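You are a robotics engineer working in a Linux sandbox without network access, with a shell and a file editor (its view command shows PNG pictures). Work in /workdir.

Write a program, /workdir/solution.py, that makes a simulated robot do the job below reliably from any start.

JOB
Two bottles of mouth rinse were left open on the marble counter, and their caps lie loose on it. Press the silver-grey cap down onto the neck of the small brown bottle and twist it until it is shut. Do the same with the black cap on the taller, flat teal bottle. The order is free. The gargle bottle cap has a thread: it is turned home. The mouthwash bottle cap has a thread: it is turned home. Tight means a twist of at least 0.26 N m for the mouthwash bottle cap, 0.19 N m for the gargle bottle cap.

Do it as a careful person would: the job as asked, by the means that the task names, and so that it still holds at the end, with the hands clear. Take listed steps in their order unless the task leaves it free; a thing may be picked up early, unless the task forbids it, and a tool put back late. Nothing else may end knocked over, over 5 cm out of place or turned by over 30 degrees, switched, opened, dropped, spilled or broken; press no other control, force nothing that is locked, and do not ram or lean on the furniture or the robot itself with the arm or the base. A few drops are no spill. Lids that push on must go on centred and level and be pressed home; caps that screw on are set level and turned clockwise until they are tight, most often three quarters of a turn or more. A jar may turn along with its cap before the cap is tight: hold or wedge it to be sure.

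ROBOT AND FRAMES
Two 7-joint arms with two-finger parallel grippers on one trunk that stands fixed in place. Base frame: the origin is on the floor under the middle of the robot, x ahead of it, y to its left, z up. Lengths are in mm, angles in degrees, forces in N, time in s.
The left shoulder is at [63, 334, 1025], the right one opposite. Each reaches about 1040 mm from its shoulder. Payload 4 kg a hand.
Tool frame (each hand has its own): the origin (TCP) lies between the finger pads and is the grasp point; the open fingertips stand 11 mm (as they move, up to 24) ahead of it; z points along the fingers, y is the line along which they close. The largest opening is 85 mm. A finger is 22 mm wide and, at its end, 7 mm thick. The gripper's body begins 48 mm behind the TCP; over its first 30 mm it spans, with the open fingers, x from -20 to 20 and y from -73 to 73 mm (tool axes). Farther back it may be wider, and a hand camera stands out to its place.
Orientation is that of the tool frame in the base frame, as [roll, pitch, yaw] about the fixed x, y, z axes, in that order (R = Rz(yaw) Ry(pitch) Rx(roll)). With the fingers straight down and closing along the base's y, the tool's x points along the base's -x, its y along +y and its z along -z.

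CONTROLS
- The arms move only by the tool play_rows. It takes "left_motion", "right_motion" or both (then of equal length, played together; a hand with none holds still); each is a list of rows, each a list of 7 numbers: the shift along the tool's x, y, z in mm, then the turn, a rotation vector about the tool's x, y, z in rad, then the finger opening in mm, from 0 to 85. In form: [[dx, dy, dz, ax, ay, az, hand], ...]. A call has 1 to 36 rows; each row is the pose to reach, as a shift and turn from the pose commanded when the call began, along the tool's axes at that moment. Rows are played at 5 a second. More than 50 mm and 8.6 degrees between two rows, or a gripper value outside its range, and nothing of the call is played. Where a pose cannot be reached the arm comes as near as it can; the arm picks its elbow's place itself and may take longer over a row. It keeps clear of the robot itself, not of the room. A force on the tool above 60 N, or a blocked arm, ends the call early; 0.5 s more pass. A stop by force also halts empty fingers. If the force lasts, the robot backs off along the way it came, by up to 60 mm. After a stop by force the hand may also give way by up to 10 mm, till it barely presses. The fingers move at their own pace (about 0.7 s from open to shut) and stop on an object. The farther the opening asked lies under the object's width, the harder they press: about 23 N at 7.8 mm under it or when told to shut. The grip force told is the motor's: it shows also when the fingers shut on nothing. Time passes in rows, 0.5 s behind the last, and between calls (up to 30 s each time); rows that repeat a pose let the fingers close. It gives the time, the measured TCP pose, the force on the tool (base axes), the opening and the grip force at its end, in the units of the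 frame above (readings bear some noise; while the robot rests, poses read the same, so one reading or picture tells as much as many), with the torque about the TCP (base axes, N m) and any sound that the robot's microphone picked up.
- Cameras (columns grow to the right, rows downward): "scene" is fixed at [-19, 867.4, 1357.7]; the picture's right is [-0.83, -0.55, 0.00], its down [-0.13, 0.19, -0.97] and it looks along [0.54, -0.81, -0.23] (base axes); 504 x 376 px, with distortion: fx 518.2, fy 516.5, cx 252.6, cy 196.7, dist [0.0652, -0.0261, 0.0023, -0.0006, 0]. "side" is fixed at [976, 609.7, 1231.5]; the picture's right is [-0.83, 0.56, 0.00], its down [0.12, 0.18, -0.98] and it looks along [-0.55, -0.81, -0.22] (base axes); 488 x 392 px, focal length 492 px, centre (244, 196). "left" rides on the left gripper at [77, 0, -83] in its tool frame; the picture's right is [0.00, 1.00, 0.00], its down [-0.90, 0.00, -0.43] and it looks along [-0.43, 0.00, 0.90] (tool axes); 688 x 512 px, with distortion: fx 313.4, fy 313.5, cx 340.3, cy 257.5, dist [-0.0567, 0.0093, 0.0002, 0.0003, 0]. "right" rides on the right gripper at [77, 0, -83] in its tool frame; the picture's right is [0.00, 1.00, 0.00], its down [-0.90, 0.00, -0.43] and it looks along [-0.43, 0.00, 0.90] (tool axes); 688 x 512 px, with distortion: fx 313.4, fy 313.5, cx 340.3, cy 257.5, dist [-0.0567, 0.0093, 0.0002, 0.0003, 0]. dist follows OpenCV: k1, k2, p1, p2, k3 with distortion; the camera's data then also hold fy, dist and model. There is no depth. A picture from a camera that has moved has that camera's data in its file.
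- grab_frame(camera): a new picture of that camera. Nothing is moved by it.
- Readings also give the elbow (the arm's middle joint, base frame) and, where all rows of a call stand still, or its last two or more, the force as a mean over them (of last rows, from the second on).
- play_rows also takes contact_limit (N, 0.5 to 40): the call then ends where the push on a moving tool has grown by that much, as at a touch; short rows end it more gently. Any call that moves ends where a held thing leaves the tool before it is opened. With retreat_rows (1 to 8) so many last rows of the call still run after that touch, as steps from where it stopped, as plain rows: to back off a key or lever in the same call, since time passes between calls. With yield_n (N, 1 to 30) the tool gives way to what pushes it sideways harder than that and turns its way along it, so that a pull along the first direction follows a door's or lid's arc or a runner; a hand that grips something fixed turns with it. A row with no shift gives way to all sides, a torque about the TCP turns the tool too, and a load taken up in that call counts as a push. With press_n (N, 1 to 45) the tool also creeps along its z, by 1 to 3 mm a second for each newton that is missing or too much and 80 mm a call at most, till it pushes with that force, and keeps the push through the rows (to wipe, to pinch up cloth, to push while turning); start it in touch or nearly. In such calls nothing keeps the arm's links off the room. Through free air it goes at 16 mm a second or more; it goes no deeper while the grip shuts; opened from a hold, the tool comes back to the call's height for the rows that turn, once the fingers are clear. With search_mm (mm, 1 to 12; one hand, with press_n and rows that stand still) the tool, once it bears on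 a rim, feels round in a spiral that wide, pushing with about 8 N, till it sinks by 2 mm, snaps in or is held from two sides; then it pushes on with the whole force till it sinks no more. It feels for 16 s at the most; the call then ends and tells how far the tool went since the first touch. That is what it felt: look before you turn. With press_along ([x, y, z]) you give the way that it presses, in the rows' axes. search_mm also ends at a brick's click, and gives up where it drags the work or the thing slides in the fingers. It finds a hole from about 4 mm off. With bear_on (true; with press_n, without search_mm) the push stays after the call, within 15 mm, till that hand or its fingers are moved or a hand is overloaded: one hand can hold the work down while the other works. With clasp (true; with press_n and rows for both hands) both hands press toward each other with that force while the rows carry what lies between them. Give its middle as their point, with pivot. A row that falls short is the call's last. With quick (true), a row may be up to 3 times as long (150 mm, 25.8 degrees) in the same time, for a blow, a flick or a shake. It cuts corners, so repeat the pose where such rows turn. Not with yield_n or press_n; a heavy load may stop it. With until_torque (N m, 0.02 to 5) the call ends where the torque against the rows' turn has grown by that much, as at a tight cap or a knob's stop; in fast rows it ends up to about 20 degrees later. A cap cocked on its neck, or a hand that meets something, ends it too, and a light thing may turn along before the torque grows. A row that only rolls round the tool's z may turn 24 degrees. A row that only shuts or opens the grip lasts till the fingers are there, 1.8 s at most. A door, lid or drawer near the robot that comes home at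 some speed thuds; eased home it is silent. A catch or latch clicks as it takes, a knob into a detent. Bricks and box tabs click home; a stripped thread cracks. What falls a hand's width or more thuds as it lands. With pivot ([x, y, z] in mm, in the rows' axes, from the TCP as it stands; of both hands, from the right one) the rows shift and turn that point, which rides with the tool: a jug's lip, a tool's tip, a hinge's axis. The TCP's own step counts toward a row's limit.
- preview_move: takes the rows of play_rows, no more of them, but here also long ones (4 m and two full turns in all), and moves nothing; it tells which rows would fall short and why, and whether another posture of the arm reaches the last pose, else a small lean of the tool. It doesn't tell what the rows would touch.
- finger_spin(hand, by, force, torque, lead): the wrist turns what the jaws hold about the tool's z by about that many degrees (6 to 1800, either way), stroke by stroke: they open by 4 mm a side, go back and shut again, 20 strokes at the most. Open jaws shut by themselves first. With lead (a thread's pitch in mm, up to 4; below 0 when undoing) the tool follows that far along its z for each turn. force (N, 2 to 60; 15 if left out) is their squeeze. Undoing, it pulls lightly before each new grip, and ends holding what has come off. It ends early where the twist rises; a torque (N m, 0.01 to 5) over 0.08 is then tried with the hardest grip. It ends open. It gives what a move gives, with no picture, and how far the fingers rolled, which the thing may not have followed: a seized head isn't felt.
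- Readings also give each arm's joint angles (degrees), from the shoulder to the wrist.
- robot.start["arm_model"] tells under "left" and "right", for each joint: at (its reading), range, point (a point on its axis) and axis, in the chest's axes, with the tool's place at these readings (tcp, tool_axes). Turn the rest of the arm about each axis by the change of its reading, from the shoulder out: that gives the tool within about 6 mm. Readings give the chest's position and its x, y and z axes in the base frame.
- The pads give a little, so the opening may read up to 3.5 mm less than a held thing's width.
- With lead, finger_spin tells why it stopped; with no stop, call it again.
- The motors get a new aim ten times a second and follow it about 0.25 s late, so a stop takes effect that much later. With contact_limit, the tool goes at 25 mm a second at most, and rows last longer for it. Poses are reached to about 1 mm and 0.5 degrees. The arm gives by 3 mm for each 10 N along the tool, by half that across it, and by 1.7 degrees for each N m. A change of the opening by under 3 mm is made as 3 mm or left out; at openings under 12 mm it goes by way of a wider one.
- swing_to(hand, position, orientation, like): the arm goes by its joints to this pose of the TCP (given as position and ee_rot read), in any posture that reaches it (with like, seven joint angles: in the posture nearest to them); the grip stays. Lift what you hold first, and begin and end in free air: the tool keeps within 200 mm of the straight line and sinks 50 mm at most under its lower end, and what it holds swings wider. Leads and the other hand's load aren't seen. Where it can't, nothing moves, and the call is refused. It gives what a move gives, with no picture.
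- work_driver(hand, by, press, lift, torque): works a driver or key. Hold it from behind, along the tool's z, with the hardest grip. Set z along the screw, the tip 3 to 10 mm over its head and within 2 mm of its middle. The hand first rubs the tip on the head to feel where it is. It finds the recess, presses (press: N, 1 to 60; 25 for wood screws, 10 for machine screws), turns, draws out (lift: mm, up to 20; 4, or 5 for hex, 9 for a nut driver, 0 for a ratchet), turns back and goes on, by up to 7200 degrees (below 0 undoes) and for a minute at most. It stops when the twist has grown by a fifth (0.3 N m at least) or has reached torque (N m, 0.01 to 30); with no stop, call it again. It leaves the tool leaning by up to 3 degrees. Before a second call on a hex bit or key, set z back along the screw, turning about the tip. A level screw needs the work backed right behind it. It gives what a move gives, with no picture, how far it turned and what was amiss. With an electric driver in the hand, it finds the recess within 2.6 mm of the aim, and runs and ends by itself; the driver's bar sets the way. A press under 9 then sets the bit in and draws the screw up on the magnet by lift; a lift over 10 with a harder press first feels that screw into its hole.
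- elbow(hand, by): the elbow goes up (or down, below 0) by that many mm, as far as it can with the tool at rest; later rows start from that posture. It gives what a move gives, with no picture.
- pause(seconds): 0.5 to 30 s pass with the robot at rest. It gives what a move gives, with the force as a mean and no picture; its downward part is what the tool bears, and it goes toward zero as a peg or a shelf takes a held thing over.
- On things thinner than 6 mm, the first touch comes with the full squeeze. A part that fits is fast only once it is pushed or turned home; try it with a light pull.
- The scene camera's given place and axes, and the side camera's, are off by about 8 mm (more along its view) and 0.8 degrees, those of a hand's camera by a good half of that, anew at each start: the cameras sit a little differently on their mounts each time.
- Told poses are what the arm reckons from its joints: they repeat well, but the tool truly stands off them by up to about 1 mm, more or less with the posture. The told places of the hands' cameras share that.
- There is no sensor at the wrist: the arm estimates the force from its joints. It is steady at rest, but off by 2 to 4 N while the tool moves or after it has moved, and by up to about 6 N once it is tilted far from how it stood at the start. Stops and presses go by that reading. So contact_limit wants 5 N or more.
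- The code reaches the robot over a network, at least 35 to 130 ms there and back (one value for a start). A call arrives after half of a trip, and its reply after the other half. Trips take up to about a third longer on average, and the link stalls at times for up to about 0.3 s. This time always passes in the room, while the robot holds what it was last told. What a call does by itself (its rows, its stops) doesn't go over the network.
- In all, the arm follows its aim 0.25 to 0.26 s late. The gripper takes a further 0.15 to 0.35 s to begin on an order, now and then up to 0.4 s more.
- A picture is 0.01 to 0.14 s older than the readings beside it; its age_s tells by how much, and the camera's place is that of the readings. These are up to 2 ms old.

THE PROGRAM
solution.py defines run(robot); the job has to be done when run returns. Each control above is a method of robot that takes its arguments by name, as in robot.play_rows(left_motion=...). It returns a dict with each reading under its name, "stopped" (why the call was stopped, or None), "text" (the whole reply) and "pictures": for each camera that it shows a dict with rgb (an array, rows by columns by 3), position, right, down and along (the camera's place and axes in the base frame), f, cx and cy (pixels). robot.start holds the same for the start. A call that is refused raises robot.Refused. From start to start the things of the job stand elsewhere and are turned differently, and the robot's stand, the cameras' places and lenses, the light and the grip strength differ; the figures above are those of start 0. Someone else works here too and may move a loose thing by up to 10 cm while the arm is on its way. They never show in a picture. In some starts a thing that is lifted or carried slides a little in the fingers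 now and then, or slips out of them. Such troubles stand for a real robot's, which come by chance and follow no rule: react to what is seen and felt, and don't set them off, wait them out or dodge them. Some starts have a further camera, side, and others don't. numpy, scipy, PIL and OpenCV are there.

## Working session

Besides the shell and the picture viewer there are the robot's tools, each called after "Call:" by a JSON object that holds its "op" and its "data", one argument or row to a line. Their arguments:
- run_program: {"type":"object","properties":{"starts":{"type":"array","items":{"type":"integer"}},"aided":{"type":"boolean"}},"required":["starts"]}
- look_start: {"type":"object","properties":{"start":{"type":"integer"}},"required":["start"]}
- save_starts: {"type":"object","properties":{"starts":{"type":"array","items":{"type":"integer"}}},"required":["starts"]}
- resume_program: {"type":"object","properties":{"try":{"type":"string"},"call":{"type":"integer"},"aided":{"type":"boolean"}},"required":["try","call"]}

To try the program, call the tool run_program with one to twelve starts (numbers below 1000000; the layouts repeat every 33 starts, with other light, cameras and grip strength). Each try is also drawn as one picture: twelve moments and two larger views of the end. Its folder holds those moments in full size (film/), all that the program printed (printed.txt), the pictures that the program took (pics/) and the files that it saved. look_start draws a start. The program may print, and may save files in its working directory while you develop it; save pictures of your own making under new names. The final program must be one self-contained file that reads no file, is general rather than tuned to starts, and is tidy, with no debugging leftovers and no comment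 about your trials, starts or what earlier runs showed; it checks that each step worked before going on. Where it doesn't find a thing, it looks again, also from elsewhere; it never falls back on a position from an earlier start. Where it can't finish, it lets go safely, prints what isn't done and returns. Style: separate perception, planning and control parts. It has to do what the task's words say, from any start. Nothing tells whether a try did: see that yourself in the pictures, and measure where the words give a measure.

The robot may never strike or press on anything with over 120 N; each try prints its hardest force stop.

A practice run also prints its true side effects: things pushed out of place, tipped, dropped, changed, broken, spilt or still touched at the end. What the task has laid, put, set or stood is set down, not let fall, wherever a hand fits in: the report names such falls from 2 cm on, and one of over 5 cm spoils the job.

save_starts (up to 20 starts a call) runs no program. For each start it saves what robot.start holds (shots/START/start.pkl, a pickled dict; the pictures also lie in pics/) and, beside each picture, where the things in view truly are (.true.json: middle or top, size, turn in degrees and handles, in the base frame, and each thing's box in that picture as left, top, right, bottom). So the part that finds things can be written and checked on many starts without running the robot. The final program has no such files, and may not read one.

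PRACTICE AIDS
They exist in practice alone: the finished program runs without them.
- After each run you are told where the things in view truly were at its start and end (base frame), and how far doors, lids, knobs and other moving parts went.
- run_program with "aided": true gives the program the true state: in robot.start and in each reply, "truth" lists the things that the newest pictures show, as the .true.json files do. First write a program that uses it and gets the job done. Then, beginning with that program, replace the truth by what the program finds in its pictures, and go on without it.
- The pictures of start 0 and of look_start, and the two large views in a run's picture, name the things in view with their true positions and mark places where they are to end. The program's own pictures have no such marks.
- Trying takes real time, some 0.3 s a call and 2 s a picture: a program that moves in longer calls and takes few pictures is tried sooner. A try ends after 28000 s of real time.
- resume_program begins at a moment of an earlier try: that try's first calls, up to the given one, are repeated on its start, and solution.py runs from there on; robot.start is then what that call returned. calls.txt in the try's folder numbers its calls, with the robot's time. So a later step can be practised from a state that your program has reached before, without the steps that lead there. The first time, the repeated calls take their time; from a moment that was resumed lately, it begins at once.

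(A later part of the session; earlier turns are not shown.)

Call:
{"op": "run_program", "data": {
  "starts": [135,146,116,118,143],
  "aided": true
}}

```text
start 135: the program ran to its end; ended at 602 s after 407 calls; force stops 0; side effects: none; picture: runs/035_start135/film.png
truly, at the start (base frame, mm): gargle bottle middle [787.0, 106.0, 904.0], turned 69.0 degrees; mouthwash bottle middle [773.0, -53.0, 945.0], turned 105.0 degrees; gargle bottle cap middle [660.0, 170.0, 860.0], turned 180.0 degrees; mouthwash bottle cap middle [650.0, -170.0, 860.0], turned 180.0 degrees; heated roller middle [750.0, 225.0, 881.0], turned 180.0 degrees
truly, at the end (base frame, mm): gargle bottle middle [789.0, 106.0, 904.0], turned 66.0 degrees; mouthwash bottle middle [773.0, -56.0, 945.0], turned 114.0 degrees; developer bottle pump middle [695.0, -415.0, 1044.0], slid to -0.0 (shut 0.0, open 12.0); developer bottle middle [700.0, -415.0, 934.0], turned -90.0 degrees; gargling cup middle [690.0, -575.0, 895.0], turned 180.0 degrees; face towel middle [712.0, 403.0, 853.0], its own corners [[613.0, 506.0, 853.0], [607.0, 309.0, 853.0], [806.0, 302.0, 853.0], [812.0, 500.0, 853.0]], 100% lying open
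truly, parts that move: developer bottle pump slides from 0 (shut) to 12 (open) mm: -0 at the start, -0 to -0 on the way, -0 at the end; roller case button slides from 0 (shut) to 2 (open) mm: -0 at the start, -0 to -0 on the way, -0 at the end; roller case lid turns from 0 (shut) to 100 (open) degrees: -0 at the start, -0 to -0 on the way, -0 at the end; facial steamer switch turns from -7 (shut) to 7 (open) degrees: -7 at the start, -7 to -7 on the way, -7 at the end; wax warmer dial turns from 0 (shut) to 180 (open) degrees: 0 at the start, 0 to 0 on the way, 0 at the end; straightener arm turns from 0 (shut) to 9 (open) degrees: 9 at the start, 9 to 9 on the way, 9 at the end; straightener heat switch slides from 0 (shut) to 20 (open) mm: 0 at the start, 0 to 0 on the way, 0 at the end; kettle lid turns from 0 (shut) to 82 (open) degrees: -0 at the start, -0 to -0 on the way, -0 at the end
the gargle bottle cap is tight: it has borne a twist of 0.59 N m
the mouthwash bottle cap is tight: it has borne a twist of 0.43 N m

start 146: the program ran to its end; ended at 1179 s after 753 calls; force stops 0; side effects: none; picture: runs/035_start146/film.png
truly, at the start (base frame, mm): gargle bottle middle [815.0, 71.0, 904.0], turned -70.0 degrees; mouthwash bottle middle [786.0, -118.0, 945.0], turned 67.0 degrees
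truly, at the end (base frame, mm): gargle bottle middle [813.0, 69.0, 904.0], turned -78.0 degrees; mouthwash bottle middle [786.0, -120.0, 945.0], turned 62.0 degrees; developer bottle pump middle [745.0, -415.0, 1044.0], slid to -0.0 (shut 0.0, open 12.0); developer bottle middle [750.0, -415.0, 934.0], turned -90.0 degrees; gargling cup middle [740.0, -575.0, 895.0], turned 180.0 degrees
truly, parts that move: developer bottle pump slides from 0 (shut) to 12 (open) mm: -0 at the start, -0 to -0 on the way, -0 at the end; roller case button slides from 0 (shut) to 2 (open) mm: -0 at the start, -0 to -0 on the way, -0 at the end; roller case lid turns from 0 (shut) to 100 (open) degrees: -0 at the start, -0 to -0 on the way, -0 at the end; wax warmer dial turns from 0 (shut) to 180 (open) degrees: 0 at the start, 0 to 0 on the way, 0 at the end; straightener arm turns from 0 (shut) to 9 (open) degrees: 9 at the start, 9 to 9 on the way, 9 at the end; facial steamer switch turns from -7 (shut) to 7 (open) degrees: -7 at the start, -7 to -7 on the way, -7 at the end; kettle lid turns from 0 (shut) to 82 (open) degrees: -0 at the start, -0 to -0 on the way, -0 at the end; straightener heat switch slides from 0 (shut) to 20 (open) mm: 0 at the start, 0 to 0 on the way, 0 at the end
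the gargle bottle cap is tight: it has borne a twist of 0.64 N m
the left hand fell short of its aim by 9 mm; letting go and looking again
the right arm refused a move: it found no way there; nothing moved; letting go and looking again
the mouthwash bottle cap is tight: it has borne a twist of 0.64 N m

start 116: the program ran to its end; ended at 1032 s after 618 calls; force stops 0; side effects: none; picture: runs/035_start116/film.png
truly, at the start (base frame, mm): gargle bottle middle [810.0, 64.0, 904.0], turned 102.0 degrees; mouthwash bottle middle [769.0, -140.0, 945.0], turned 142.0 degrees; mouthwash bottle cap middle [700.0, -220.0, 860.0], turned 180.0 degrees; developer bottle pump middle [745.0, -465.0, 1044.0], slid to -0.0 (shut 0.0, open 12.0)
truly, at the end (base frame, mm): gargle bottle middle [810.0, 66.0, 904.0], turned 101.0 degrees; mouthwash bottle middle [768.0, -139.0, 945.0], turned 141.0 degrees; developer bottle pump middle [745.0, -465.0, 1044.0], slid to -0.0 (shut 0.0, open 12.0); developer bottle middle [750.0, -465.0, 934.0], turned -90.0 degrees
truly, parts that move: developer bottle pump slides from 0 (shut) to 12 (open) mm: -0 at the start, -0 to -0 on the way, -0 at the end; roller case button slides from 0 (shut) to 2 (open) mm: -0 at the start, -0 to -0 on the way, -0 at the end; roller case lid turns from 0 (shut) to 100 (open) degrees: -0 at the start, -0 to -0 on the way, -0 at the end; wax warmer dial turns from 0 (shut) to 180 (open) degrees: 0 at the start, 0 to 0 on the way, 0 at the end; straightener arm turns from 0 (shut) to 9 (open) degrees: 9 at the start, 9 to 9 on the way, 9 at the end; facial steamer switch turns from -7 (shut) to 7 (open) degrees: -7 at the start, -7 to -7 on the way, -7 at the end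; straightener heat switch slides from 0 (shut) to 20 (open) mm: 0 at the start, 0 to 0 on the way, 0 at the end; kettle lid turns from 0 (shut) to 82 (open) degrees: -0 at the start, -0 to -0 on the way, -0 at the end
the gargle bottle cap is tight: it has borne a twist of 0.53 N m
the mouthwash bottle cap is tight: it has borne a twist of 0.46 N m

start 118: the program ran to its end; ended at 740 s after 463 calls; force stops 0; side effects: none; picture: runs/035_start118/film.png
truly, at the start (base frame, mm): gargle bottle middle [799.0, 125.0, 904.0], turned 123.0 degrees; mouthwash bottle middle [814.0, -49.0, 945.0], turned -174.0 degrees; gargle bottle cap middle [710.0, 170.0, 860.0], turned 180.0 degrees
truly, at the end (base frame, mm): gargle bottle middle [801.0, 126.0, 904.0], turned 108.0 degrees; mouthwash bottle middle [811.0, -51.0, 945.0], turned -175.0 degrees; developer bottle pump middle [745.0, -415.0, 1044.0], slid to -0.0 (shut 0.0, open 12.0); developer bottle middle [750.0, -415.0, 934.0], turned -90.0 degrees; gargling cup middle [740.0, -575.0, 895.0], turned 180.0 degrees
truly, parts that move: developer bottle pump slides from 0 (shut) to 12 (open) mm: -0 at the start, -0 to -0 on the way, -0 at the end; roller case button slides from 0 (shut) to 2 (open) mm: -0 at the start, -0 to -0 on the way, -0 at the end; roller case lid turns from 0 (shut) to 100 (open) degrees: -0 at the start, -0 to -0 on the way, -0 at the end; wax warmer dial turns from 0 (shut) to 180 (open) degrees: 0 at the start, 0 to 0 on the way, 0 at the end; straightener arm turns from 0 (shut) to 9 (open) degrees: 9 at the start, 9 to 9 on the way, 9 at the end; facial steamer switch turns from -7 (shut) to 7 (open) degrees: -7 at the start, -7 to -7 on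 the way, -7 at the end; straightener heat switch slides from 0 (shut) to 20 (open) mm: 0 at the start, 0 to 0 on the way, 0 at the end; nail care drawer slides from 0 (shut) to 320 (open) mm: 0 at the start, 0 to 0 on the way, 0 at the end
the gargle bottle cap is tight: it has borne a twist of 0.47 N m
the mouthwash bottle cap is tight: it has borne a twist of 0.47 N m

start 143: the program ran to its end; ended at 530 s after 337 calls; force stops 0; side effects: none; picture: runs/035_start143/film.png
truly, at the start (base frame, mm): gargle bottle middle [700.0, 90.0, 904.0], turned 180.0 degrees; mouthwash bottle middle [713.0, -43.0, 945.0], turned 156.0 degrees; developer bottle pump middle [645.0, -415.0, 1044.0], slid to -0.0 (shut 0.0, open 12.0); mouthwash bottle cap middle [600.0, -170.0, 860.0], turned 180.0 degrees; developer bottle middle [650.0, -415.0, 934.0], turned -90.0 degrees; straightener arm middle [766.0, -265.0, 897.0], turned to 9.0 degrees (shut 0.0, open 9.0); gargle bottle cap middle [610.0, 170.0, 860.0], turned 180.0 degrees
truly, at the end (base frame, mm): gargle bottle middle [702.0, 89.0, 904.0], turned 178.0 degrees; mouthwash bottle middle [712.0, -44.0, 945.0], turned 164.0 degrees; developer bottle pump middle [645.0, -415.0, 1044.0], slid to -0.0 (shut 0.0, open 12.0); developer bottle middle [650.0, -415.0, 934.0], turned -90.0 degrees; gargling cup middle [640.0, -575.0, 895.0], turned 180.0 degrees; face towel middle [662.0, 403.0, 853.0], its own corners [[563.0, 506.0, 853.0], [557.0, 309.0, 853.0], [756.0, 303.0, 853.0], [762.0, 500.0, 853.0]], 100% lying open; towel warmer button middle [725.0, 620.0, 910.0], slid to -0.0 (shut 0.0, open 2.0)
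truly, parts that move: developer bottle pump slides from 0 (shut) to 12 (open) mm: -0 at the start, -0 to -0 on the way, -0 at the end; straightener arm turns from 0 (shut) to 9 (open) degrees: 9 at the start, 9 to 9 on the way, 9 at the end; towel warmer button slides from 0 (shut) to 2 (open) mm: -0 at the start, -0 to -0 on the way, -0 at the end; roller case button slides from 0 (shut) to 2 (open) mm: -0 at the start, -0 to -0 on the way, -0 at the end; roller case lid turns from 0 (shut) to 100 (open) degrees: -0 at the start, -0 to -0 on the way, -0 at the end; facial steamer switch turns from -7 (shut) to 7 (open) degrees: -7 at the start, -7 to -7 on the way, -7 at the end; wax warmer dial turns from 0 (shut) to 180 (open) degrees: 0 at the start, 0 to 0 on the way, 0 at the end; kettle lid turns from 0 (shut) to 82 (open) degrees: -0 at the start, -0 to -0 on the way, -0 at the end
the gargle bottle cap is tight: it has borne a twist of 0.41 N m
the mouthwash bottle cap is tight: it has borne a twist of 0.47 N m
```

```bash
cd /workdir; cat /tmp/t2_long.txt | awk '{print}' | cut -c1-110; grep -n "world\|>>>" runs/035_start146/log.txt | cut -c1-200; grep -n -B8 -A6 ">>> the left hand fell\|>>> the right arm ref" runs/035_start146/log.txt | cut -c1-260
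```

```text
70 L10 garg[186.  33.] 570.0 4s gl gr! R gl ml ml! R ml  
71 L11 garg[122.  80.] 520.0 4s gr! ml!  
72 L12 garg[285.  71.] 570.0 34s gr! ml!  
73 L13 mout[158.  10.] 620 3s gr! mCr ml!  
74 L14 mout[ 166. -163.] 620 19s gr! mCr ml!  
75 L15 gargC[122. 167.] 570.0 2s gr! ml!  
76 L16 moutC[ 169. -228.] 570.0 4s gr! ml ml! R ml  
77 L17 garg[106.  36.] 620.0 26s gr gCr gr! R gl ml mCr ml! R ml  
78 L18 garg[255.  31.] 570.0 5s Fg ml! gl gr! R gl  
79 L19 garg[265. 167.] 620 4s gl gr! R gl mCr ml!  
80 L0 mout[246. -46.] 620 10s gr! mr mCr ml! R mr  
81 L1 mout[175.  26.] 570.0 19s gl gr! R gl mr ml! R ml  
82 L2 gargC[151.  91.] 520.0 4s gr! ml!  
83 L3 moutC[ 140. -153.] 570.0 20s gr! mCl ml!  
84 L4 garg[262.  23.] 570.0 5s gl gr! R gl ml!  
85 L5 garg[ 99. 111.] 620 13s gr! mCr ml!  
86 L6 garg[254.  85.] 570.0 8s gr! ml!  
87 L7 mout[ 199. -164.] 570.0 6s gr! ml!  
88 L8 mout[ 158. -167.] 570.0 11s gr! ml ml! R ml  
89 L9 gargC[100.  94.] 570.0 6s gr! ml!  
90 L10 moutC[  53. -230.] 570.0 5s gr! ml!  
91 L11 garg[231.  58.] 520.0 8s gr! ml!  
92 L12 garg[263. 103.] 570.0 5s gr! ml!  
93 L13 garg[69. 80.] 620 6s gr! mCr ml!  
94 L14 mout[ 180. -174.] 620 9s gr! mr mCr ml! R mr  
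95 L15 mout[ 261. -157.] 570.0 3s gr! ml ml! R ml  
96 L16 gargC[81. 35.] 570.0 3s gr! ml ml! R ml  
97 L17 moutC[ 125. -206.] 620.0 22s gr gCr gr! R gl mCr ml!  
98 L18 garg[254. -12.] 570.0 19s Fg ml ml! R ml ml gr! R ml  
99 L19 garg[112.  96.] 620 3s gr! mCr ml!  
100 L0 garg[86. 16.] 620 38s gr! gl ml mCr ml! R gl R ml  
101 L1 mout[98. 34.] 570.0 14s gl gr! R gl ml!  
102 L2 mout[113. -66.] 520.0 1s gr! ml!  
103 L3 gargC[100. 231.] 570.0 1s gr! ml!  
104 L4 moutC[  48. -255.] 570.0 4s gr! ml ml! R ml  
105 L5 garg[226.  99.] 620 5s gr! mCr ml!  
106 L6 garg[287.  -1.] 570.0 1s gr! ml!  
107 L7 garg[117.  75.] 570.0 17s gr! ml!  
108 L8 mout[178. -49.] 570.0 1s gr! ml!  
109 L9 mout[ 219. -170.] 570.0 1s gr! ml!  
110 L10 gargC[ 95. 242.] 570.0 1s gr! ml!  
111 L11 moutC[ 106. -123.] 520.0 2s gr! ml!  
112 L12 garg[223.  24.] 570.0 1s gr! ml!  
113 L13 garg[194. 147.] 620 4s gr! mCr ml!  
114 L14 garg[248. 137.] 620 6s gr! mr mCr ml! R mr  
115 L15 mout[ 131. -169.] 570.0 1s gr! ml!  
116 L16 mout[ 229. -184.] 570.0 1s gr! ml!  
117 L17 gargC[141. 198.] 620.0 28s gr gCl gr! R gr mCr ml!  
118 L18 moutC[ 169. -207.] 570.0 3s gr! ml ml! R ml  
119 L19 garg[168.  28.] 620 2s gr! mCr ml!  
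120 L0 garg[247. 100.] 620 9s gr! mCr ml!  
121 L1 garg[147. 156.] 570.0 2s gr! ml!  
122 L2 mout[200.  43.] 520.0 4s gl gr! R gl ml ml! R ml  
123 L3 mout[281. -26.] 570.0 2s gr! ml ml! R ml  
124 L4 gargC[110.  84.] 570.0 4s gCr gl! ml ml! R ml  
125 L5 moutC[ 124. -138.] 620 6s gr! mCr ml!  
126 L6 garg[260.  -1.] 570.0 1s gr! ml!  
127 L7 garg[209. 111.] 570.0 2s gl gr! R gl ml!  
128 L8 garg[95. 80.] 570.0 7s gr! ml ml! R ml  
129 L9 mout[185. -41.] 570.0 1s gr! ml!  
130 L10 mout[208.  -2.] 570.0 4s gCl gr! ml ml! R ml  
131 L11 gargC[ 25. 122.] 520.0 2s gr! ml!  
132 L12 moutC[  98. -220.] 570.0 1s gr! ml!  
133 L13 garg[67. 99.] 620 5s gr! mCr ml!  
134 L14 garg[97. 68.] 620 7s gr! mr mCr ml! R mr  
135 L15 garg[140. 135.] 570.0 32s gr! ml!  
136 L16 mout[ 237. -124.] 570.0 3s gr! mr ml! R mr  
137 L17 mout[135. -49.] 620.0 7s gCl gl gr! ml mCr ml! R ml  
138 L18 gargC[107.  95.] 570.0 8s gCl gr! ml ml! R ml  
139 L19 moutC[ 127. -185.] 620 2s gr! mCr ml!  
140 L0 garg[102.  12.] 620 11s gr! mr mCr ml! R mr  
141 L1 garg[256.  79.] 570.0 1s gr! ml!  
142 L2 garg[238. 151.] 520.0 2s gr! ml!  
143 L3 mout[270. -63.] 570.0 3s gr! ml ml! R ml  
144 L4 mout[274. -17.] 570.0 3s gr! ml ml! R ml  
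145 L5 gargC[ 81. 248.] 620 11s gr! mCr ml!  
146 L6 moutC[ 133. -256.] 570.0 3s gr! ml ml! R ml  
147 L7 garg[217. -33.] 570.0 14s gl gr! R gl ml ml! R ml  
148 L8 garg[99. 41.] 570.0 7s gr! ml ml! R ml  
149 L9 garg[209. 120.] 570.0 1s gr! ml!  
150 L10 mout[187. -54.] 570.0 1s gr! ml!  
151 L11 mout[147.  12.] 520.0 4s gCl gl gr! R gl ml!  
152 L12 gargC[ 86. 227.] 570.0 1s gr! ml!  
153 L13 moutC[  22. -202.] 620 2s gr! mCr ml!  
154 L14 garg[153.   6.] 620 20s gr! mr mCr ml! R mr  
155 L15 garg[184.   7.] 570.0 2s gr! ml ml! R ml  
156 L16 garg[232.  13.] 570.0 1s gr! ml!  
157 L17 mout[ 187. -185.] 620.0 30s gr gCl gr! R gl mCr ml!  
158 L18 mout[ 210. -135.] 570.0 1s gr! ml!  
159 L19 gargC[151. 166.] 620 29s gr gl gCl gr! R gr mCr ml!  
160 L0 moutC[  26. -230.] 620 10s gr! ml mCl ml! R ml  
161 L1 garg[120.  49.] 570.0 2s gr! ml!  
162 L2 garg[207. 171.] 520.0 4s gr gr! R gl ml!  
163 L3 garg[218. 195.] 570.0 5s gl gr! R gl ml!  
164 L4 mout[162. -10.] 570.0 5s gCl gl gr! R gl ml ml! R ml  
165 L5 mout[ 134. -118.] 620 3s gr! mCr ml!  
166 L6 gargC[131. 194.] 570.0 7s gCl gl! ml ml! R ml  
167 L7 moutC[  50. -261.] 570.0 1s gr! ml!  
168 L8 garg[233.  80.] 570.0 1s gr! ml!  
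169 L9 garg[217.   0.] 570.0 1s gr! ml!  
69 L9 moutC[  99. -250.] 570.0 469s gr! ml!  
17:    world 848.5 620.0 g[815.7  70.8]0 gC[710. 169.]0 m[ 785.8 -118.1]66 mC[ 700.2 -170.2]0
132:>>> the gargle bottle cap is tight: it has borne a twist of 0.64 N m
182:    world 849.8 620.0 g+[812.8  69.2]-0 m[ 785.8 -118. ]66 mC[ 700.2 -170.2]0
247:    world 849.8 620.0 g+[813.4  69. ]-0 m[778.5 -90.2]-4 mC[ 700.5 -170.2]0
286:    world 849.8 620.0 g+[813.5  69.2]-0 m[778.8 -90.2]-3 mC[662.2   0.5]-0
394:>>> the left hand fell short of its aim by 9 mm; letting go and looking again
425:    world 849.1 620.0 g+[813.2  69.3]-0 m[664.8 220. ]-11 mC[662.    0.8]-0
429:>>> the right arm refused a move: it found no way there; nothing moved; letting go and looking again
447:    world 849.1 620.0 g+[813.  69.]-0 m[664.5 219.9]-11 mC[661.8   0.5]-0
554:>>> the mouthwash bottle cap is tight: it has borne a twist of 0.64 N m
587:    world 849.6 620.0 g+[812.8  69.2]-0 m+[665.4 220.1]-11
656:    world 849.6 620.0 g+[812.6  69. ]-0 m+[ 786.3 -119.8]61
386-443 686s hold_at_station/take_anew/close_on/grip/set_fingers r  p [655.2 221.9 983.4] F [ 1.1  0.8 -3.6] Mz -0.12 0.13 oy -70.1 w 41.6 j [  69   69   15   47 -106  -66   67] 
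387-445 hold_at_station/aim PIC right g[813,69,904]y-78t0 m[664,220,945]y-10t0 gC[813,69,968]y-27t0 mC[661,1,860]y180t0
388-    track mouthwash bottle moved [ 0.3  0.  -0.2] 1.0 err [ 0.4  0.1 -0.9] e 0.55 c 0.76
389-446 690s fetch/take/approach/swing l  p [ 500.7  319.1 1180.5] F [-0.6 -0.7  0.6] Mz 0.29 0.11 oy -100.6 w 85.1 j [-10 -10 -10 103  -2  46   1] 
390-447 692s fetch/take/approach/set_fingers l  p [ 499.8  320.  1179.9] F [ 0.1 -1.   0.4] Mz 0.2 0.11 oy -100.6 w 62.5 j [-10 -10 -10 104  -2  46   1] 
391-448 694s fetch/take/approach l  p [ 557.6   58.5 1139.3] F [-0.9 -1.3  2. ] Mz 0.02 0.25 oy -100.6 w 62.5 j [ 22  41 -23  31  16 109 -25] 
392-449 705s fetch/take/approach l {'contact_limit': 14.0} p [659.    2.8 928.1] F [ 0.7 -1.4  0.4] Mz 0.04 0.24 oy -100.5 w 62.5 j [ 25  62 -19  27  17  92 -24] ['left hand out of reach, approached as far as the arm can: row 14 (row 14: the arm would meet the
393-450 705s fetch/take/approach l {'contact_limit': 14.0} p [659.    2.9 928.3] F [ 0.8 -1.2  0.3] Mz 0.04 0.31 oy -100.6 w 62.5 j [ 25  62 -19  27  17  92 -24] ['left hand out of reach, approached as far as the arm can: row 1 (row 1: the arm would meet the o
394:>>> the left hand fell short of its aim by 9 mm; letting go and looking again
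395-451 706s let_go/withdraw/set_fingers l  p [659.    2.9 928.3] F [ 0.8 -1.2  0.2] Mz 0.04 0.32 oy -100.6 w 62.5 j [ 25  62 -19  27  17  92 -24] 
396-452 712s let_go/withdraw l  p [ 554.8   61.2 1139.2] F [-0.4 -1.5  2.3] Mz 0.01 0.25 oy -100.5 w 62.5 j [ 22  40 -20  33  14 108 -25] 
397-453 714s let_go/withdraw l  p [ 499.5  320.4 1179.6] F [ 0.4 -0.4  0.6] Mz 0.18 0.06 oy -100.5 w 62.5 j [-10 -10 -10 104  -3  46   1] 
398-454 715s let_go/withdraw/swing l  p [ 439.2  469.8 1200.2] F [ 1.8 -1.   0.6] Mz 0.23 0.28 oy -100.5 w 62.5 j [-19 -15   2 104   0  51   1] 
399-455 717s let_go/withdraw/set_fingers l  p [ 439.7  470.2 1200.3] F [ 2.  -0.4  0.3] Mz 0.27 0.27 oy -100.5 w 85.1 j [-19 -15   2 104   0  51   1] 
400-457 719s let_go/withdraw/put_back/set_down r {'contact_limit': 10.0} p [654.9 221.5 983.5] F [ 1.   0.9 -1.3] Mz -0.07 0.24 oy -70.2 w 41.6 j [  69   69   15   48 -105  -65   67] 
--
421-483 survey PIC right g[813,69,904]y-78t0 m[664,220,945]y-10t0 mC[661,1,860]y180t0 gC[813,69,968]y-27t0
422-484 765s survey r  p [ 689.8 -230.1 1144.4] F [-0.5 -0.5 -1.6] Mz -0.14 0.12 oy -70.2 w 84.8 j [-35  46 -86  66  47  68   0] 
423-486 survey PIC right g[813,69,904]y-78t0 m[664,220,945]y-10t0 mC[661,1,860]y180t0 gC[813,69,968]y-27t0
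424-487 771s survey/swing r  p [ 439.8 -470.  1200.7] F [-0.2  1.8 -3.4] Mz -0.18 0.08 oy -70.2 w 84.8 j [-21 -15   0 104  -1  51   2] 
425-    world 849.1 620.0 g+[813.2  69.3]-0 m[664.8 220. ]-11 mC[662.    0.8]-0
426-488 hold_at_station/take/approach/swing swing_to EXC it found no way there; nothing moved
427-489 786s hold_at_station/take/approach/swing r  p [ 439.9 -469.8 1225.5] F [ 1.  -1.  -1.9] Mz 0.1 0.08 oy -70.2 w 84.8 j [-21 -15   0  99  -1  56   1] 
428-490 hold_at_station/take/approach/swing swing_to EXC it found no way there; nothing moved
429:>>> the right arm refused a move: it found no way there; nothing moved; letting go and looking again
430-491 787s let_go/withdraw/set_fingers l  p [ 440.2  469.9 1200.1] F [ 0.3 -0.5 -0.6] Mz 0.08 0.06 oy -109.9 w 85.1 j [-20 -15   0 104   0  51   1] 
431-492 788s let_go/withdraw/swing r  p [ 440.1 -470.2 1200.1] F [ 0.3  1.9 -0.9] Mz -0.01 0.08 oy -70.2 w 84.8 j [-21 -15   0 104  -1  51   1] 
432-493 788s let_go/withdraw/set_fingers r  p [ 440.4 -470.3 1200. ] F [ 0.9  0.7 -1. ] Mz 0.09 0.07 oy -70.2 w 84.8 j [-21 -15   0 104  -1  51   1] 
433-494 792s survey l  p [ 541.5  150.  1136.2] F [-0.4  1.  -0.1] Mz -0.03 0.09 oy -109.9 w 85.1 j [-17   0 -45 110  34  25 -44] 
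434-496 survey PIC left g[813,69,904]y-78t0 m[664,220,945]y-10t0 gC[813,69,968]y-27t0 mC[661,1,860]y180t0
435-497 795s survey l  p [ 639.6  110.2 1149.3] F [-0.2 -1.7  0.1] Mz 0.16 -0.05 oy -109.9 w 85.1 j [  5  31 -43  58  37  78 -41] 
```

View /workdir/runs/035_start146/film.png

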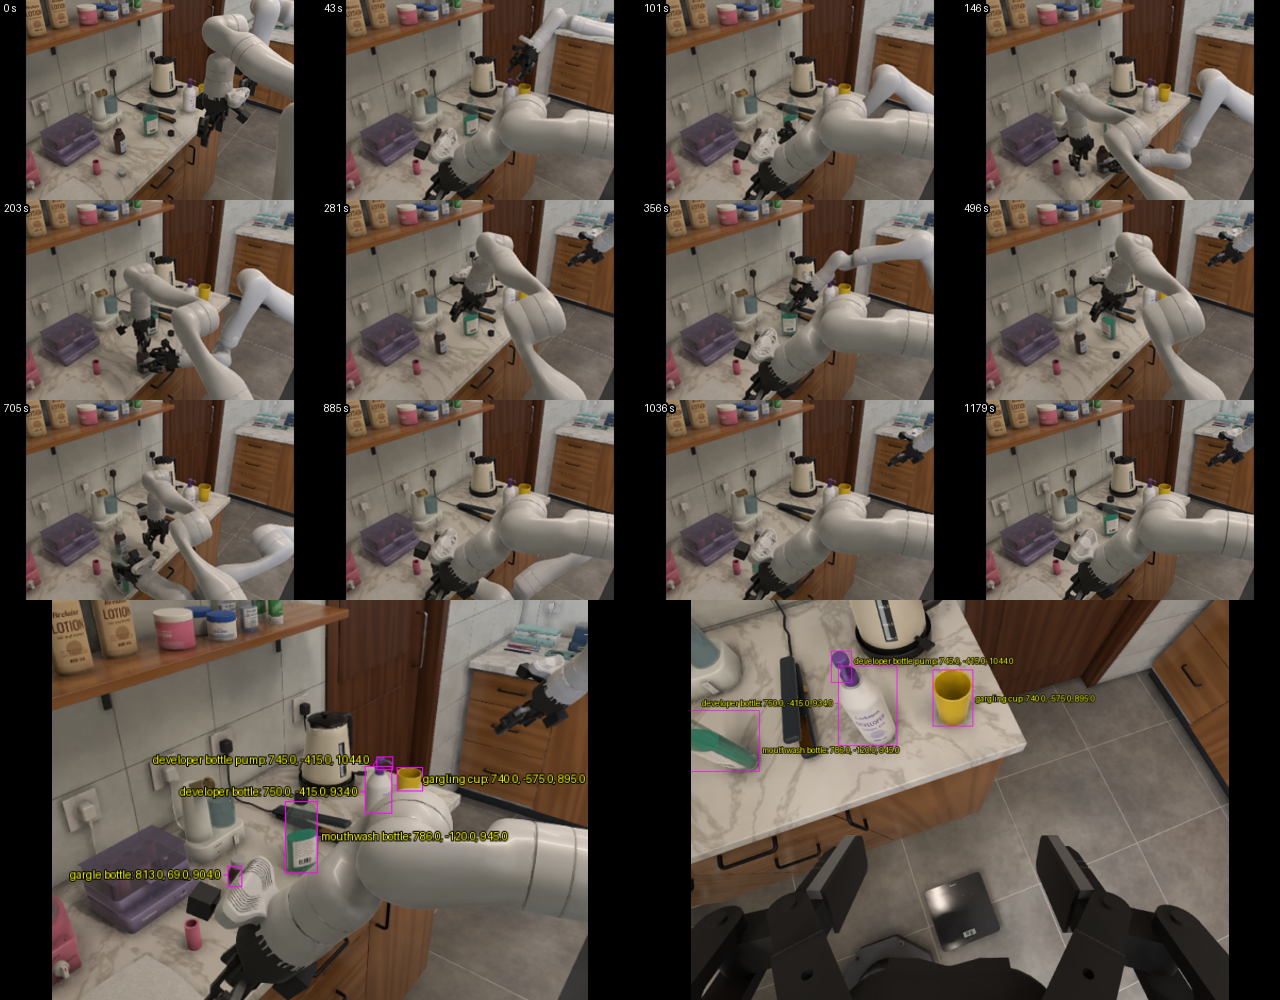

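```bash
cd /workdir && for r in runs/03[345]_*; do echo $r $(grep -c "swing r \|swing l " $r/log.txt) $(grep EXC $r/log.txt | awk '{print $1}' | tr '\n' ' ') "|" $(grep -ci "crack\|thud" $r/log.txt); done; grep -h -B1 EXC runs/03[345]_*/log.txt | cut -c1-170 | head -50; grep -n "stroke/roll" runs/035_start146/log.txt | tail -12 | cut -c1-170
```

```text
runs/033_start101 71 399 | 0
runs/033_start102 66 | 1
runs/033_start107 56 | 0
runs/033_start110 40 | 0
runs/033_start113 63 380 | 0
runs/033_start115 48 | 0
runs/034_start103 24 | 0
runs/034_start104 20 | 0
runs/034_start109 24 | 0
runs/034_start114 20 | 0
runs/034_start116 48 | 0
runs/034_start117 30 204 312 | 0
runs/034_start118 20 | 0
runs/034_start135 34 | 0
runs/034_start146 27 43 | 0
runs/034_start99 38 | 0
runs/035_start116 32 | 0
runs/035_start118 20 | 0
runs/035_start135 16 | 0
runs/035_start143 16 | 0
runs/035_start146 38 488 490 | 0
398 756s let_go/withdraw r  p [ 620.9 -270.4 1170. ] F [-3.7  1.8 -2.6] Mz -0.19 0.28 oy -70.2 w 85.2 j [  6   6  11 129  32 -39 -24] 
399 let_go/withdraw/swing swing_to EXC it found no way there; nothing moved
--
379 682s withdraw r  p [ 619.4 -270.2 1169.8] F [-2.4  2.5 -2.3] Mz -0.66 -0.02 oy -69.9 w 85.3 j [ -5   6  -1 129  31 -39 -22] 
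380 withdraw/swing swing_to EXC it found no way there; nothing moved
--
203 341s withdraw r  p [ 619.9 -270.6 1167.9] F [ 3.6 -0.5  2.7] Mz -0.21 -0.07 oy -70.0 w 84.8 j [ -2   6   2 129  31 -39 -22] 
204 withdraw/swing swing_to EXC it found no way there; nothing moved
--
    world 854.0 570.0 g+[679.2  50.5]-0 m[732.5 -58.5]-10 mC[ 650.5 -169.5]0
312 hold_at_station/take/approach/swing swing_to EXC it found no way there; nothing moved
--
42 96s let_go/withdraw r  p [ 621.5 -271.4 1169.4] F [ 1.1  1.3 -3.1] Mz -0.07 0.03 oy -70.1 w 85.1 j [ -7   6  -2 128  33 -39 -23] 
43 let_go/withdraw/swing swing_to EXC it found no way there; nothing moved
--
    world 849.1 620.0 g+[813.2  69.3]-0 m[664.8 220. ]-11 mC[662.    0.8]-0
488 hold_at_station/take/approach/swing swing_to EXC it found no way there; nothing moved
489 786s hold_at_station/take/approach/swing r  p [ 439.9 -469.8 1225.5] F [ 1.  -1.  -1.9] Mz 0.1 0.08 oy -70.2 w 84.8 j [-21 -15   0  99  -1  56   1] 
490 hold_at_station/take/approach/swing swing_to EXC it found no way there; nothing moved
540:611 977s screw_home/stroke/roll l  p [ 664.3  221.6 1067.9] F [ 0.1 -1.7  0.1] Mz 0.51 0.03 oy -100.8 w 33.1 j [  8  47  -7  32   5 102   4] 
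541:612 977s screw_home/stroke/roll l  p [ 664.5  221.6 1067.9] F [-0.3 -1.8  0.3] Mz 0.42 0.0 oy -100.8 w 33.1 j [  8  47  -8  31   6 102   5] 
542:613 978s screw_home/stroke/roll l  p [ 664.5  221.5 1067.9] F [ 0.3 -2.6  0.6] Mz 0.33 0.14 oy -100.8 w 33.1 j [  8  47  -8  31   6 102   6] 
543:614 979s screw_home/stroke/roll l  p [ 664.3  221.4 1068. ] F [ 0.5 -2.5  0.5] Mz 0.46 -0.07 oy -100.8 w 33.7 j [  8  47  -8  31   6 102   7] 
544:615 980s screw_home/stroke/roll l  p [ 664.5  221.5 1068. ] F [-0.5 -2.6  1. ] Mz 0.46 -0.29 oy -100.9 w 33.7 j [  8  48  -8  30   6 102   8] 
545:616 980s screw_home/stroke/roll l  p [ 664.7  221.5 1068.1] F [-1.9 -3.   1.6] Mz 0.48 -0.37 oy -101.0 w 33.7 j [  8  47  -8  31   6 102  10] 
546:617 981s screw_home/stroke/roll l  p [ 664.6  221.5 1068. ] F [-0.8 -2.9  1. ] Mz 0.51 -0.32 oy -100.9 w 33.7 j [  8  47  -9  31   6 102  11] 
547:618 982s screw_home/stroke/roll l  p [ 664.5  221.4 1068. ] F [ 0.2 -2.6  1.4] Mz 0.52 -0.31 oy -100.9 w 33.7 j [  8  47  -9  31   6 102  12] 
548:619 982s screw_home/stroke/roll l  p [ 664.5  221.4 1067.9] F [ 0.3 -2.3  1.8] Mz 0.41 -0.36 oy -101.0 w 33.7 j [  8  47  -9  31   7 102  13] 
549:620 983s screw_home/stroke/roll l  p [ 664.5  221.3 1067.9] F [ 0.4 -2.2  1. ] Mz 0.55 -0.35 oy -100.9 w 33.7 j [  8  47  -9  32   7 102  15] 
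550:621 984s screw_home/stroke/roll l  p [ 664.6  221.4 1067.9] F [ 0.7 -2.2  1.6] Mz 0.59 -0.58 oy -101.0 w 33.7 j [  8  47  -9  32   7 102  16] 
551:622 985s screw_home/stroke/roll l  p [ 665.   221.2 1067.8] F [-0.9 -3.1  1. ] Mz 0.72 -0.6 oy -101.4 w 33.7 j [  8  47  -9  31   7 102  17] 
```

```bash
cd /workdir && for r in runs/035_*; do echo $r; grep "take_anew/aim\|track.*None" $r/log.txt | cut -c1-190; done; grep -n "lift_off" runs/035_*/log.txt | head
```

```text
runs/035_start116
61 shift/bring/carry/haul/take_anew/aim PIC right g[797,49,904]y99t0 m[769,-140,945]y142t0 gC[710,120,860]y180t0 mC[700,-220,860]y180t0
72 shift/bring/carry/haul/take_anew/aim PIC right g[783,33,904]y95t0 m[769,-140,945]y142t0 gC[710,120,860]y180t0 mC[700,-220,860]y180t0
207 hold_at_station/take_anew/aim PIC right g[678,99,904]y99t0 m[769,-140,945]y142t0 gC[683,210,860]y180t0 mC[700,-220,860]y180t0
493 hold_at_station/take_anew/aim PIC left g[810,66,904]y101t0 m[666,-238,945]y160t0 mC[663,-2,860]y-180t0 gC[810,66,968]y114t0
571 bring/carry/haul/take_anew/aim PIC left g[810,66,904]y101t0 m[664,-236,945]y160t0 mC[664,-236,1050]y-28t0 gC[810,66,968]y114t0
runs/035_start118
64 hold_at_station/bring/carry/haul/take_anew/aim PIC right g[770,120,904]y121t0 m[814,-49,945]y-174t0 gC[710,170,860]y180t0 mC[700,-170,860]y180t0
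80 hold_at_station/bring/carry/haul/take_anew/aim PIC right g[686,103,904]y116t0 m[814,-49,945]y-174t0 gC[710,170,860]y180t0 mC[700,-170,860]y180t0
91 hold_at_station/bring/carry/haul/take_anew/aim PIC right g[661,102,904]y114t0 m[814,-49,945]y-174t0 gC[710,170,860]y180t0 mC[700,-170,860]y180t0
99 hold_at_station/take_anew/aim PIC right g[660,101,904]y114t0 m[814,-49,945]y-174t0 gC[710,170,860]y180t0 mC[700,-170,860]y180t0
169 bring/carry/haul/take_anew/aim PIC right g[660,102,904]y111t0 m[814,-49,945]y-174t0 gC[660,102,968]y-26t0 mC[700,-170,860]y180t0
179 bring/carry/haul/take_anew/aim PIC right g[684,104,904]y106t0 m[814,-49,945]y-174t0 gC[684,104,968]y-31t0 mC[700,-170,860]y180t0
325 hold_at_station/take_anew/aim PIC left g[801,126,904]y108t0 m[665,-219,945]y-179t0 mC[662,-30,860]y-164t0 gC[801,126,968]y-29t0
402 bring/carry/haul/take_anew/aim PIC left g[801,126,904]y108t0 m[683,-199,945]y-179t0 mC[683,-199,1050]y-37t0 gC[801,126,968]y-29t0
413 bring/carry/haul/take_anew/aim PIC left g[801,126,904]y108t0 m[697,-182,945]y179t0 mC[697,-182,1050]y-39t0 gC[801,126,968]y-29t0
runs/035_start135
67 hold_at_station/bring/carry/haul/take_anew/aim PIC right g[733,98,904]y66t0 m[773,-53,945]y105t0 gC[660,170,860]y180t0 mC[650,-170,860]y180t0
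84 hold_at_station/take_anew/aim PIC right g[643,83,904]y65t0 m[773,-53,945]y105t0 gC[660,170,860]y180t0 mC[650,-170,860]y180t0
230 hold_at_station/bring/carry/haul/take_anew/aim PIC left g[789,106,904]y66t0 m[773,-54,945]y111t0 gC[789,106,968]y-81t0 mC[650,-170,860]y180t0
256 hold_at_station/take_anew/aim PIC left g[789,106,904]y66t0 m[616,-60,945]y110t0 mC[650,-170,860]y180t0 gC[789,106,968]y-81t0
345 bring/carry/haul/take_anew/aim PIC left g[789,106,904]y66t0 m[617,-59,945]y110t0 mC[617,-59,1051]y-74t0 gC[789,106,968]y-81t0
357 bring/carry/haul/take_anew/aim PIC left g[789,106,904]y66t0 m[633,-60,945]y110t0 mC[633,-60,1051]y-74t0 gC[789,106,968]y-81t0
runs/035_start143
69 hold_at_station/take_anew/aim PIC right g[621,80,904]y-174t0 m[713,-43,945]y156t0 gC[610,170,860]y180t0 mC[600,-170,860]y180t0
225 hold_at_station/take_anew/aim PIC left g[702,89,904]y178t0 m[598,-60,945]y165t0 mC[600,-170,860]y180t0 gC[702,89,968]y-99t0
runs/035_start146
79 hold_at_station/take_anew/aim PIC right g[657,100,904]y-74t0 m[786,-118,945]y67t0 gC[710,170,860]y180t0 mC[700,-170,860]y180t0
174 bring/carry/haul/take_anew/aim PIC right g[812,69,904]y-78t0 m[786,-118,945]y67t0 gC[812,69,968]y-27t0 mC[700,-170,860]y180t0
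251 shift/bring/carry/haul/take_anew/aim PIC right g[813,69,904]y-78t0 m[777,-91,945]y-5t0 gC[813,69,968]y-27t0 mC[700,-170,860]y180t0
380 hold_at_station/bring/carry/haul/take_anew/aim PIC right g[813,69,904]y-78t0 m[714,86,945]y-7t0 gC[813,69,968]y-27t0 mC[661,1,860]y180t0
394 hold_at_station/bring/carry/haul/take_anew/aim PIC right g[813,69,904]y-78t0 m[700,135,945]y-10t0 gC[813,69,968]y-27t0 mC[661,1,860]y180t0
405 hold_at_station/bring/carry/haul/take_anew/aim PIC right g[813,69,904]y-78t0 m[696,140,945]y-11t0 gC[813,69,968]y-27t0 mC[661,1,860]y180t0
416 hold_at_station/bring/carry/haul/take_anew/aim PIC right g[813,69,904]y-78t0 m[687,166,945]y-10t0 gC[813,69,968]y-27t0 mC[661,1,860]y180t0
428 hold_at_station/bring/carry/haul/take_anew/aim PIC right g[813,69,904]y-78t0 m[677,188,945]y-10t0 gC[813,69,968]y-27t0 mC[661,1,860]y180t0
441 hold_at_station/take_anew/aim PIC right g[813,69,904]y-78t0 m[664,220,945]y-10t0 gC[813,69,968]y-27t0 mC[661,1,860]y180t0
549 hold_at_station/take_anew/aim PIC right g[813,69,904]y-78t0 m[665,221,945]y-11t0 gC[813,69,968]y-27t0 mC[661,1,860]y180t0
```

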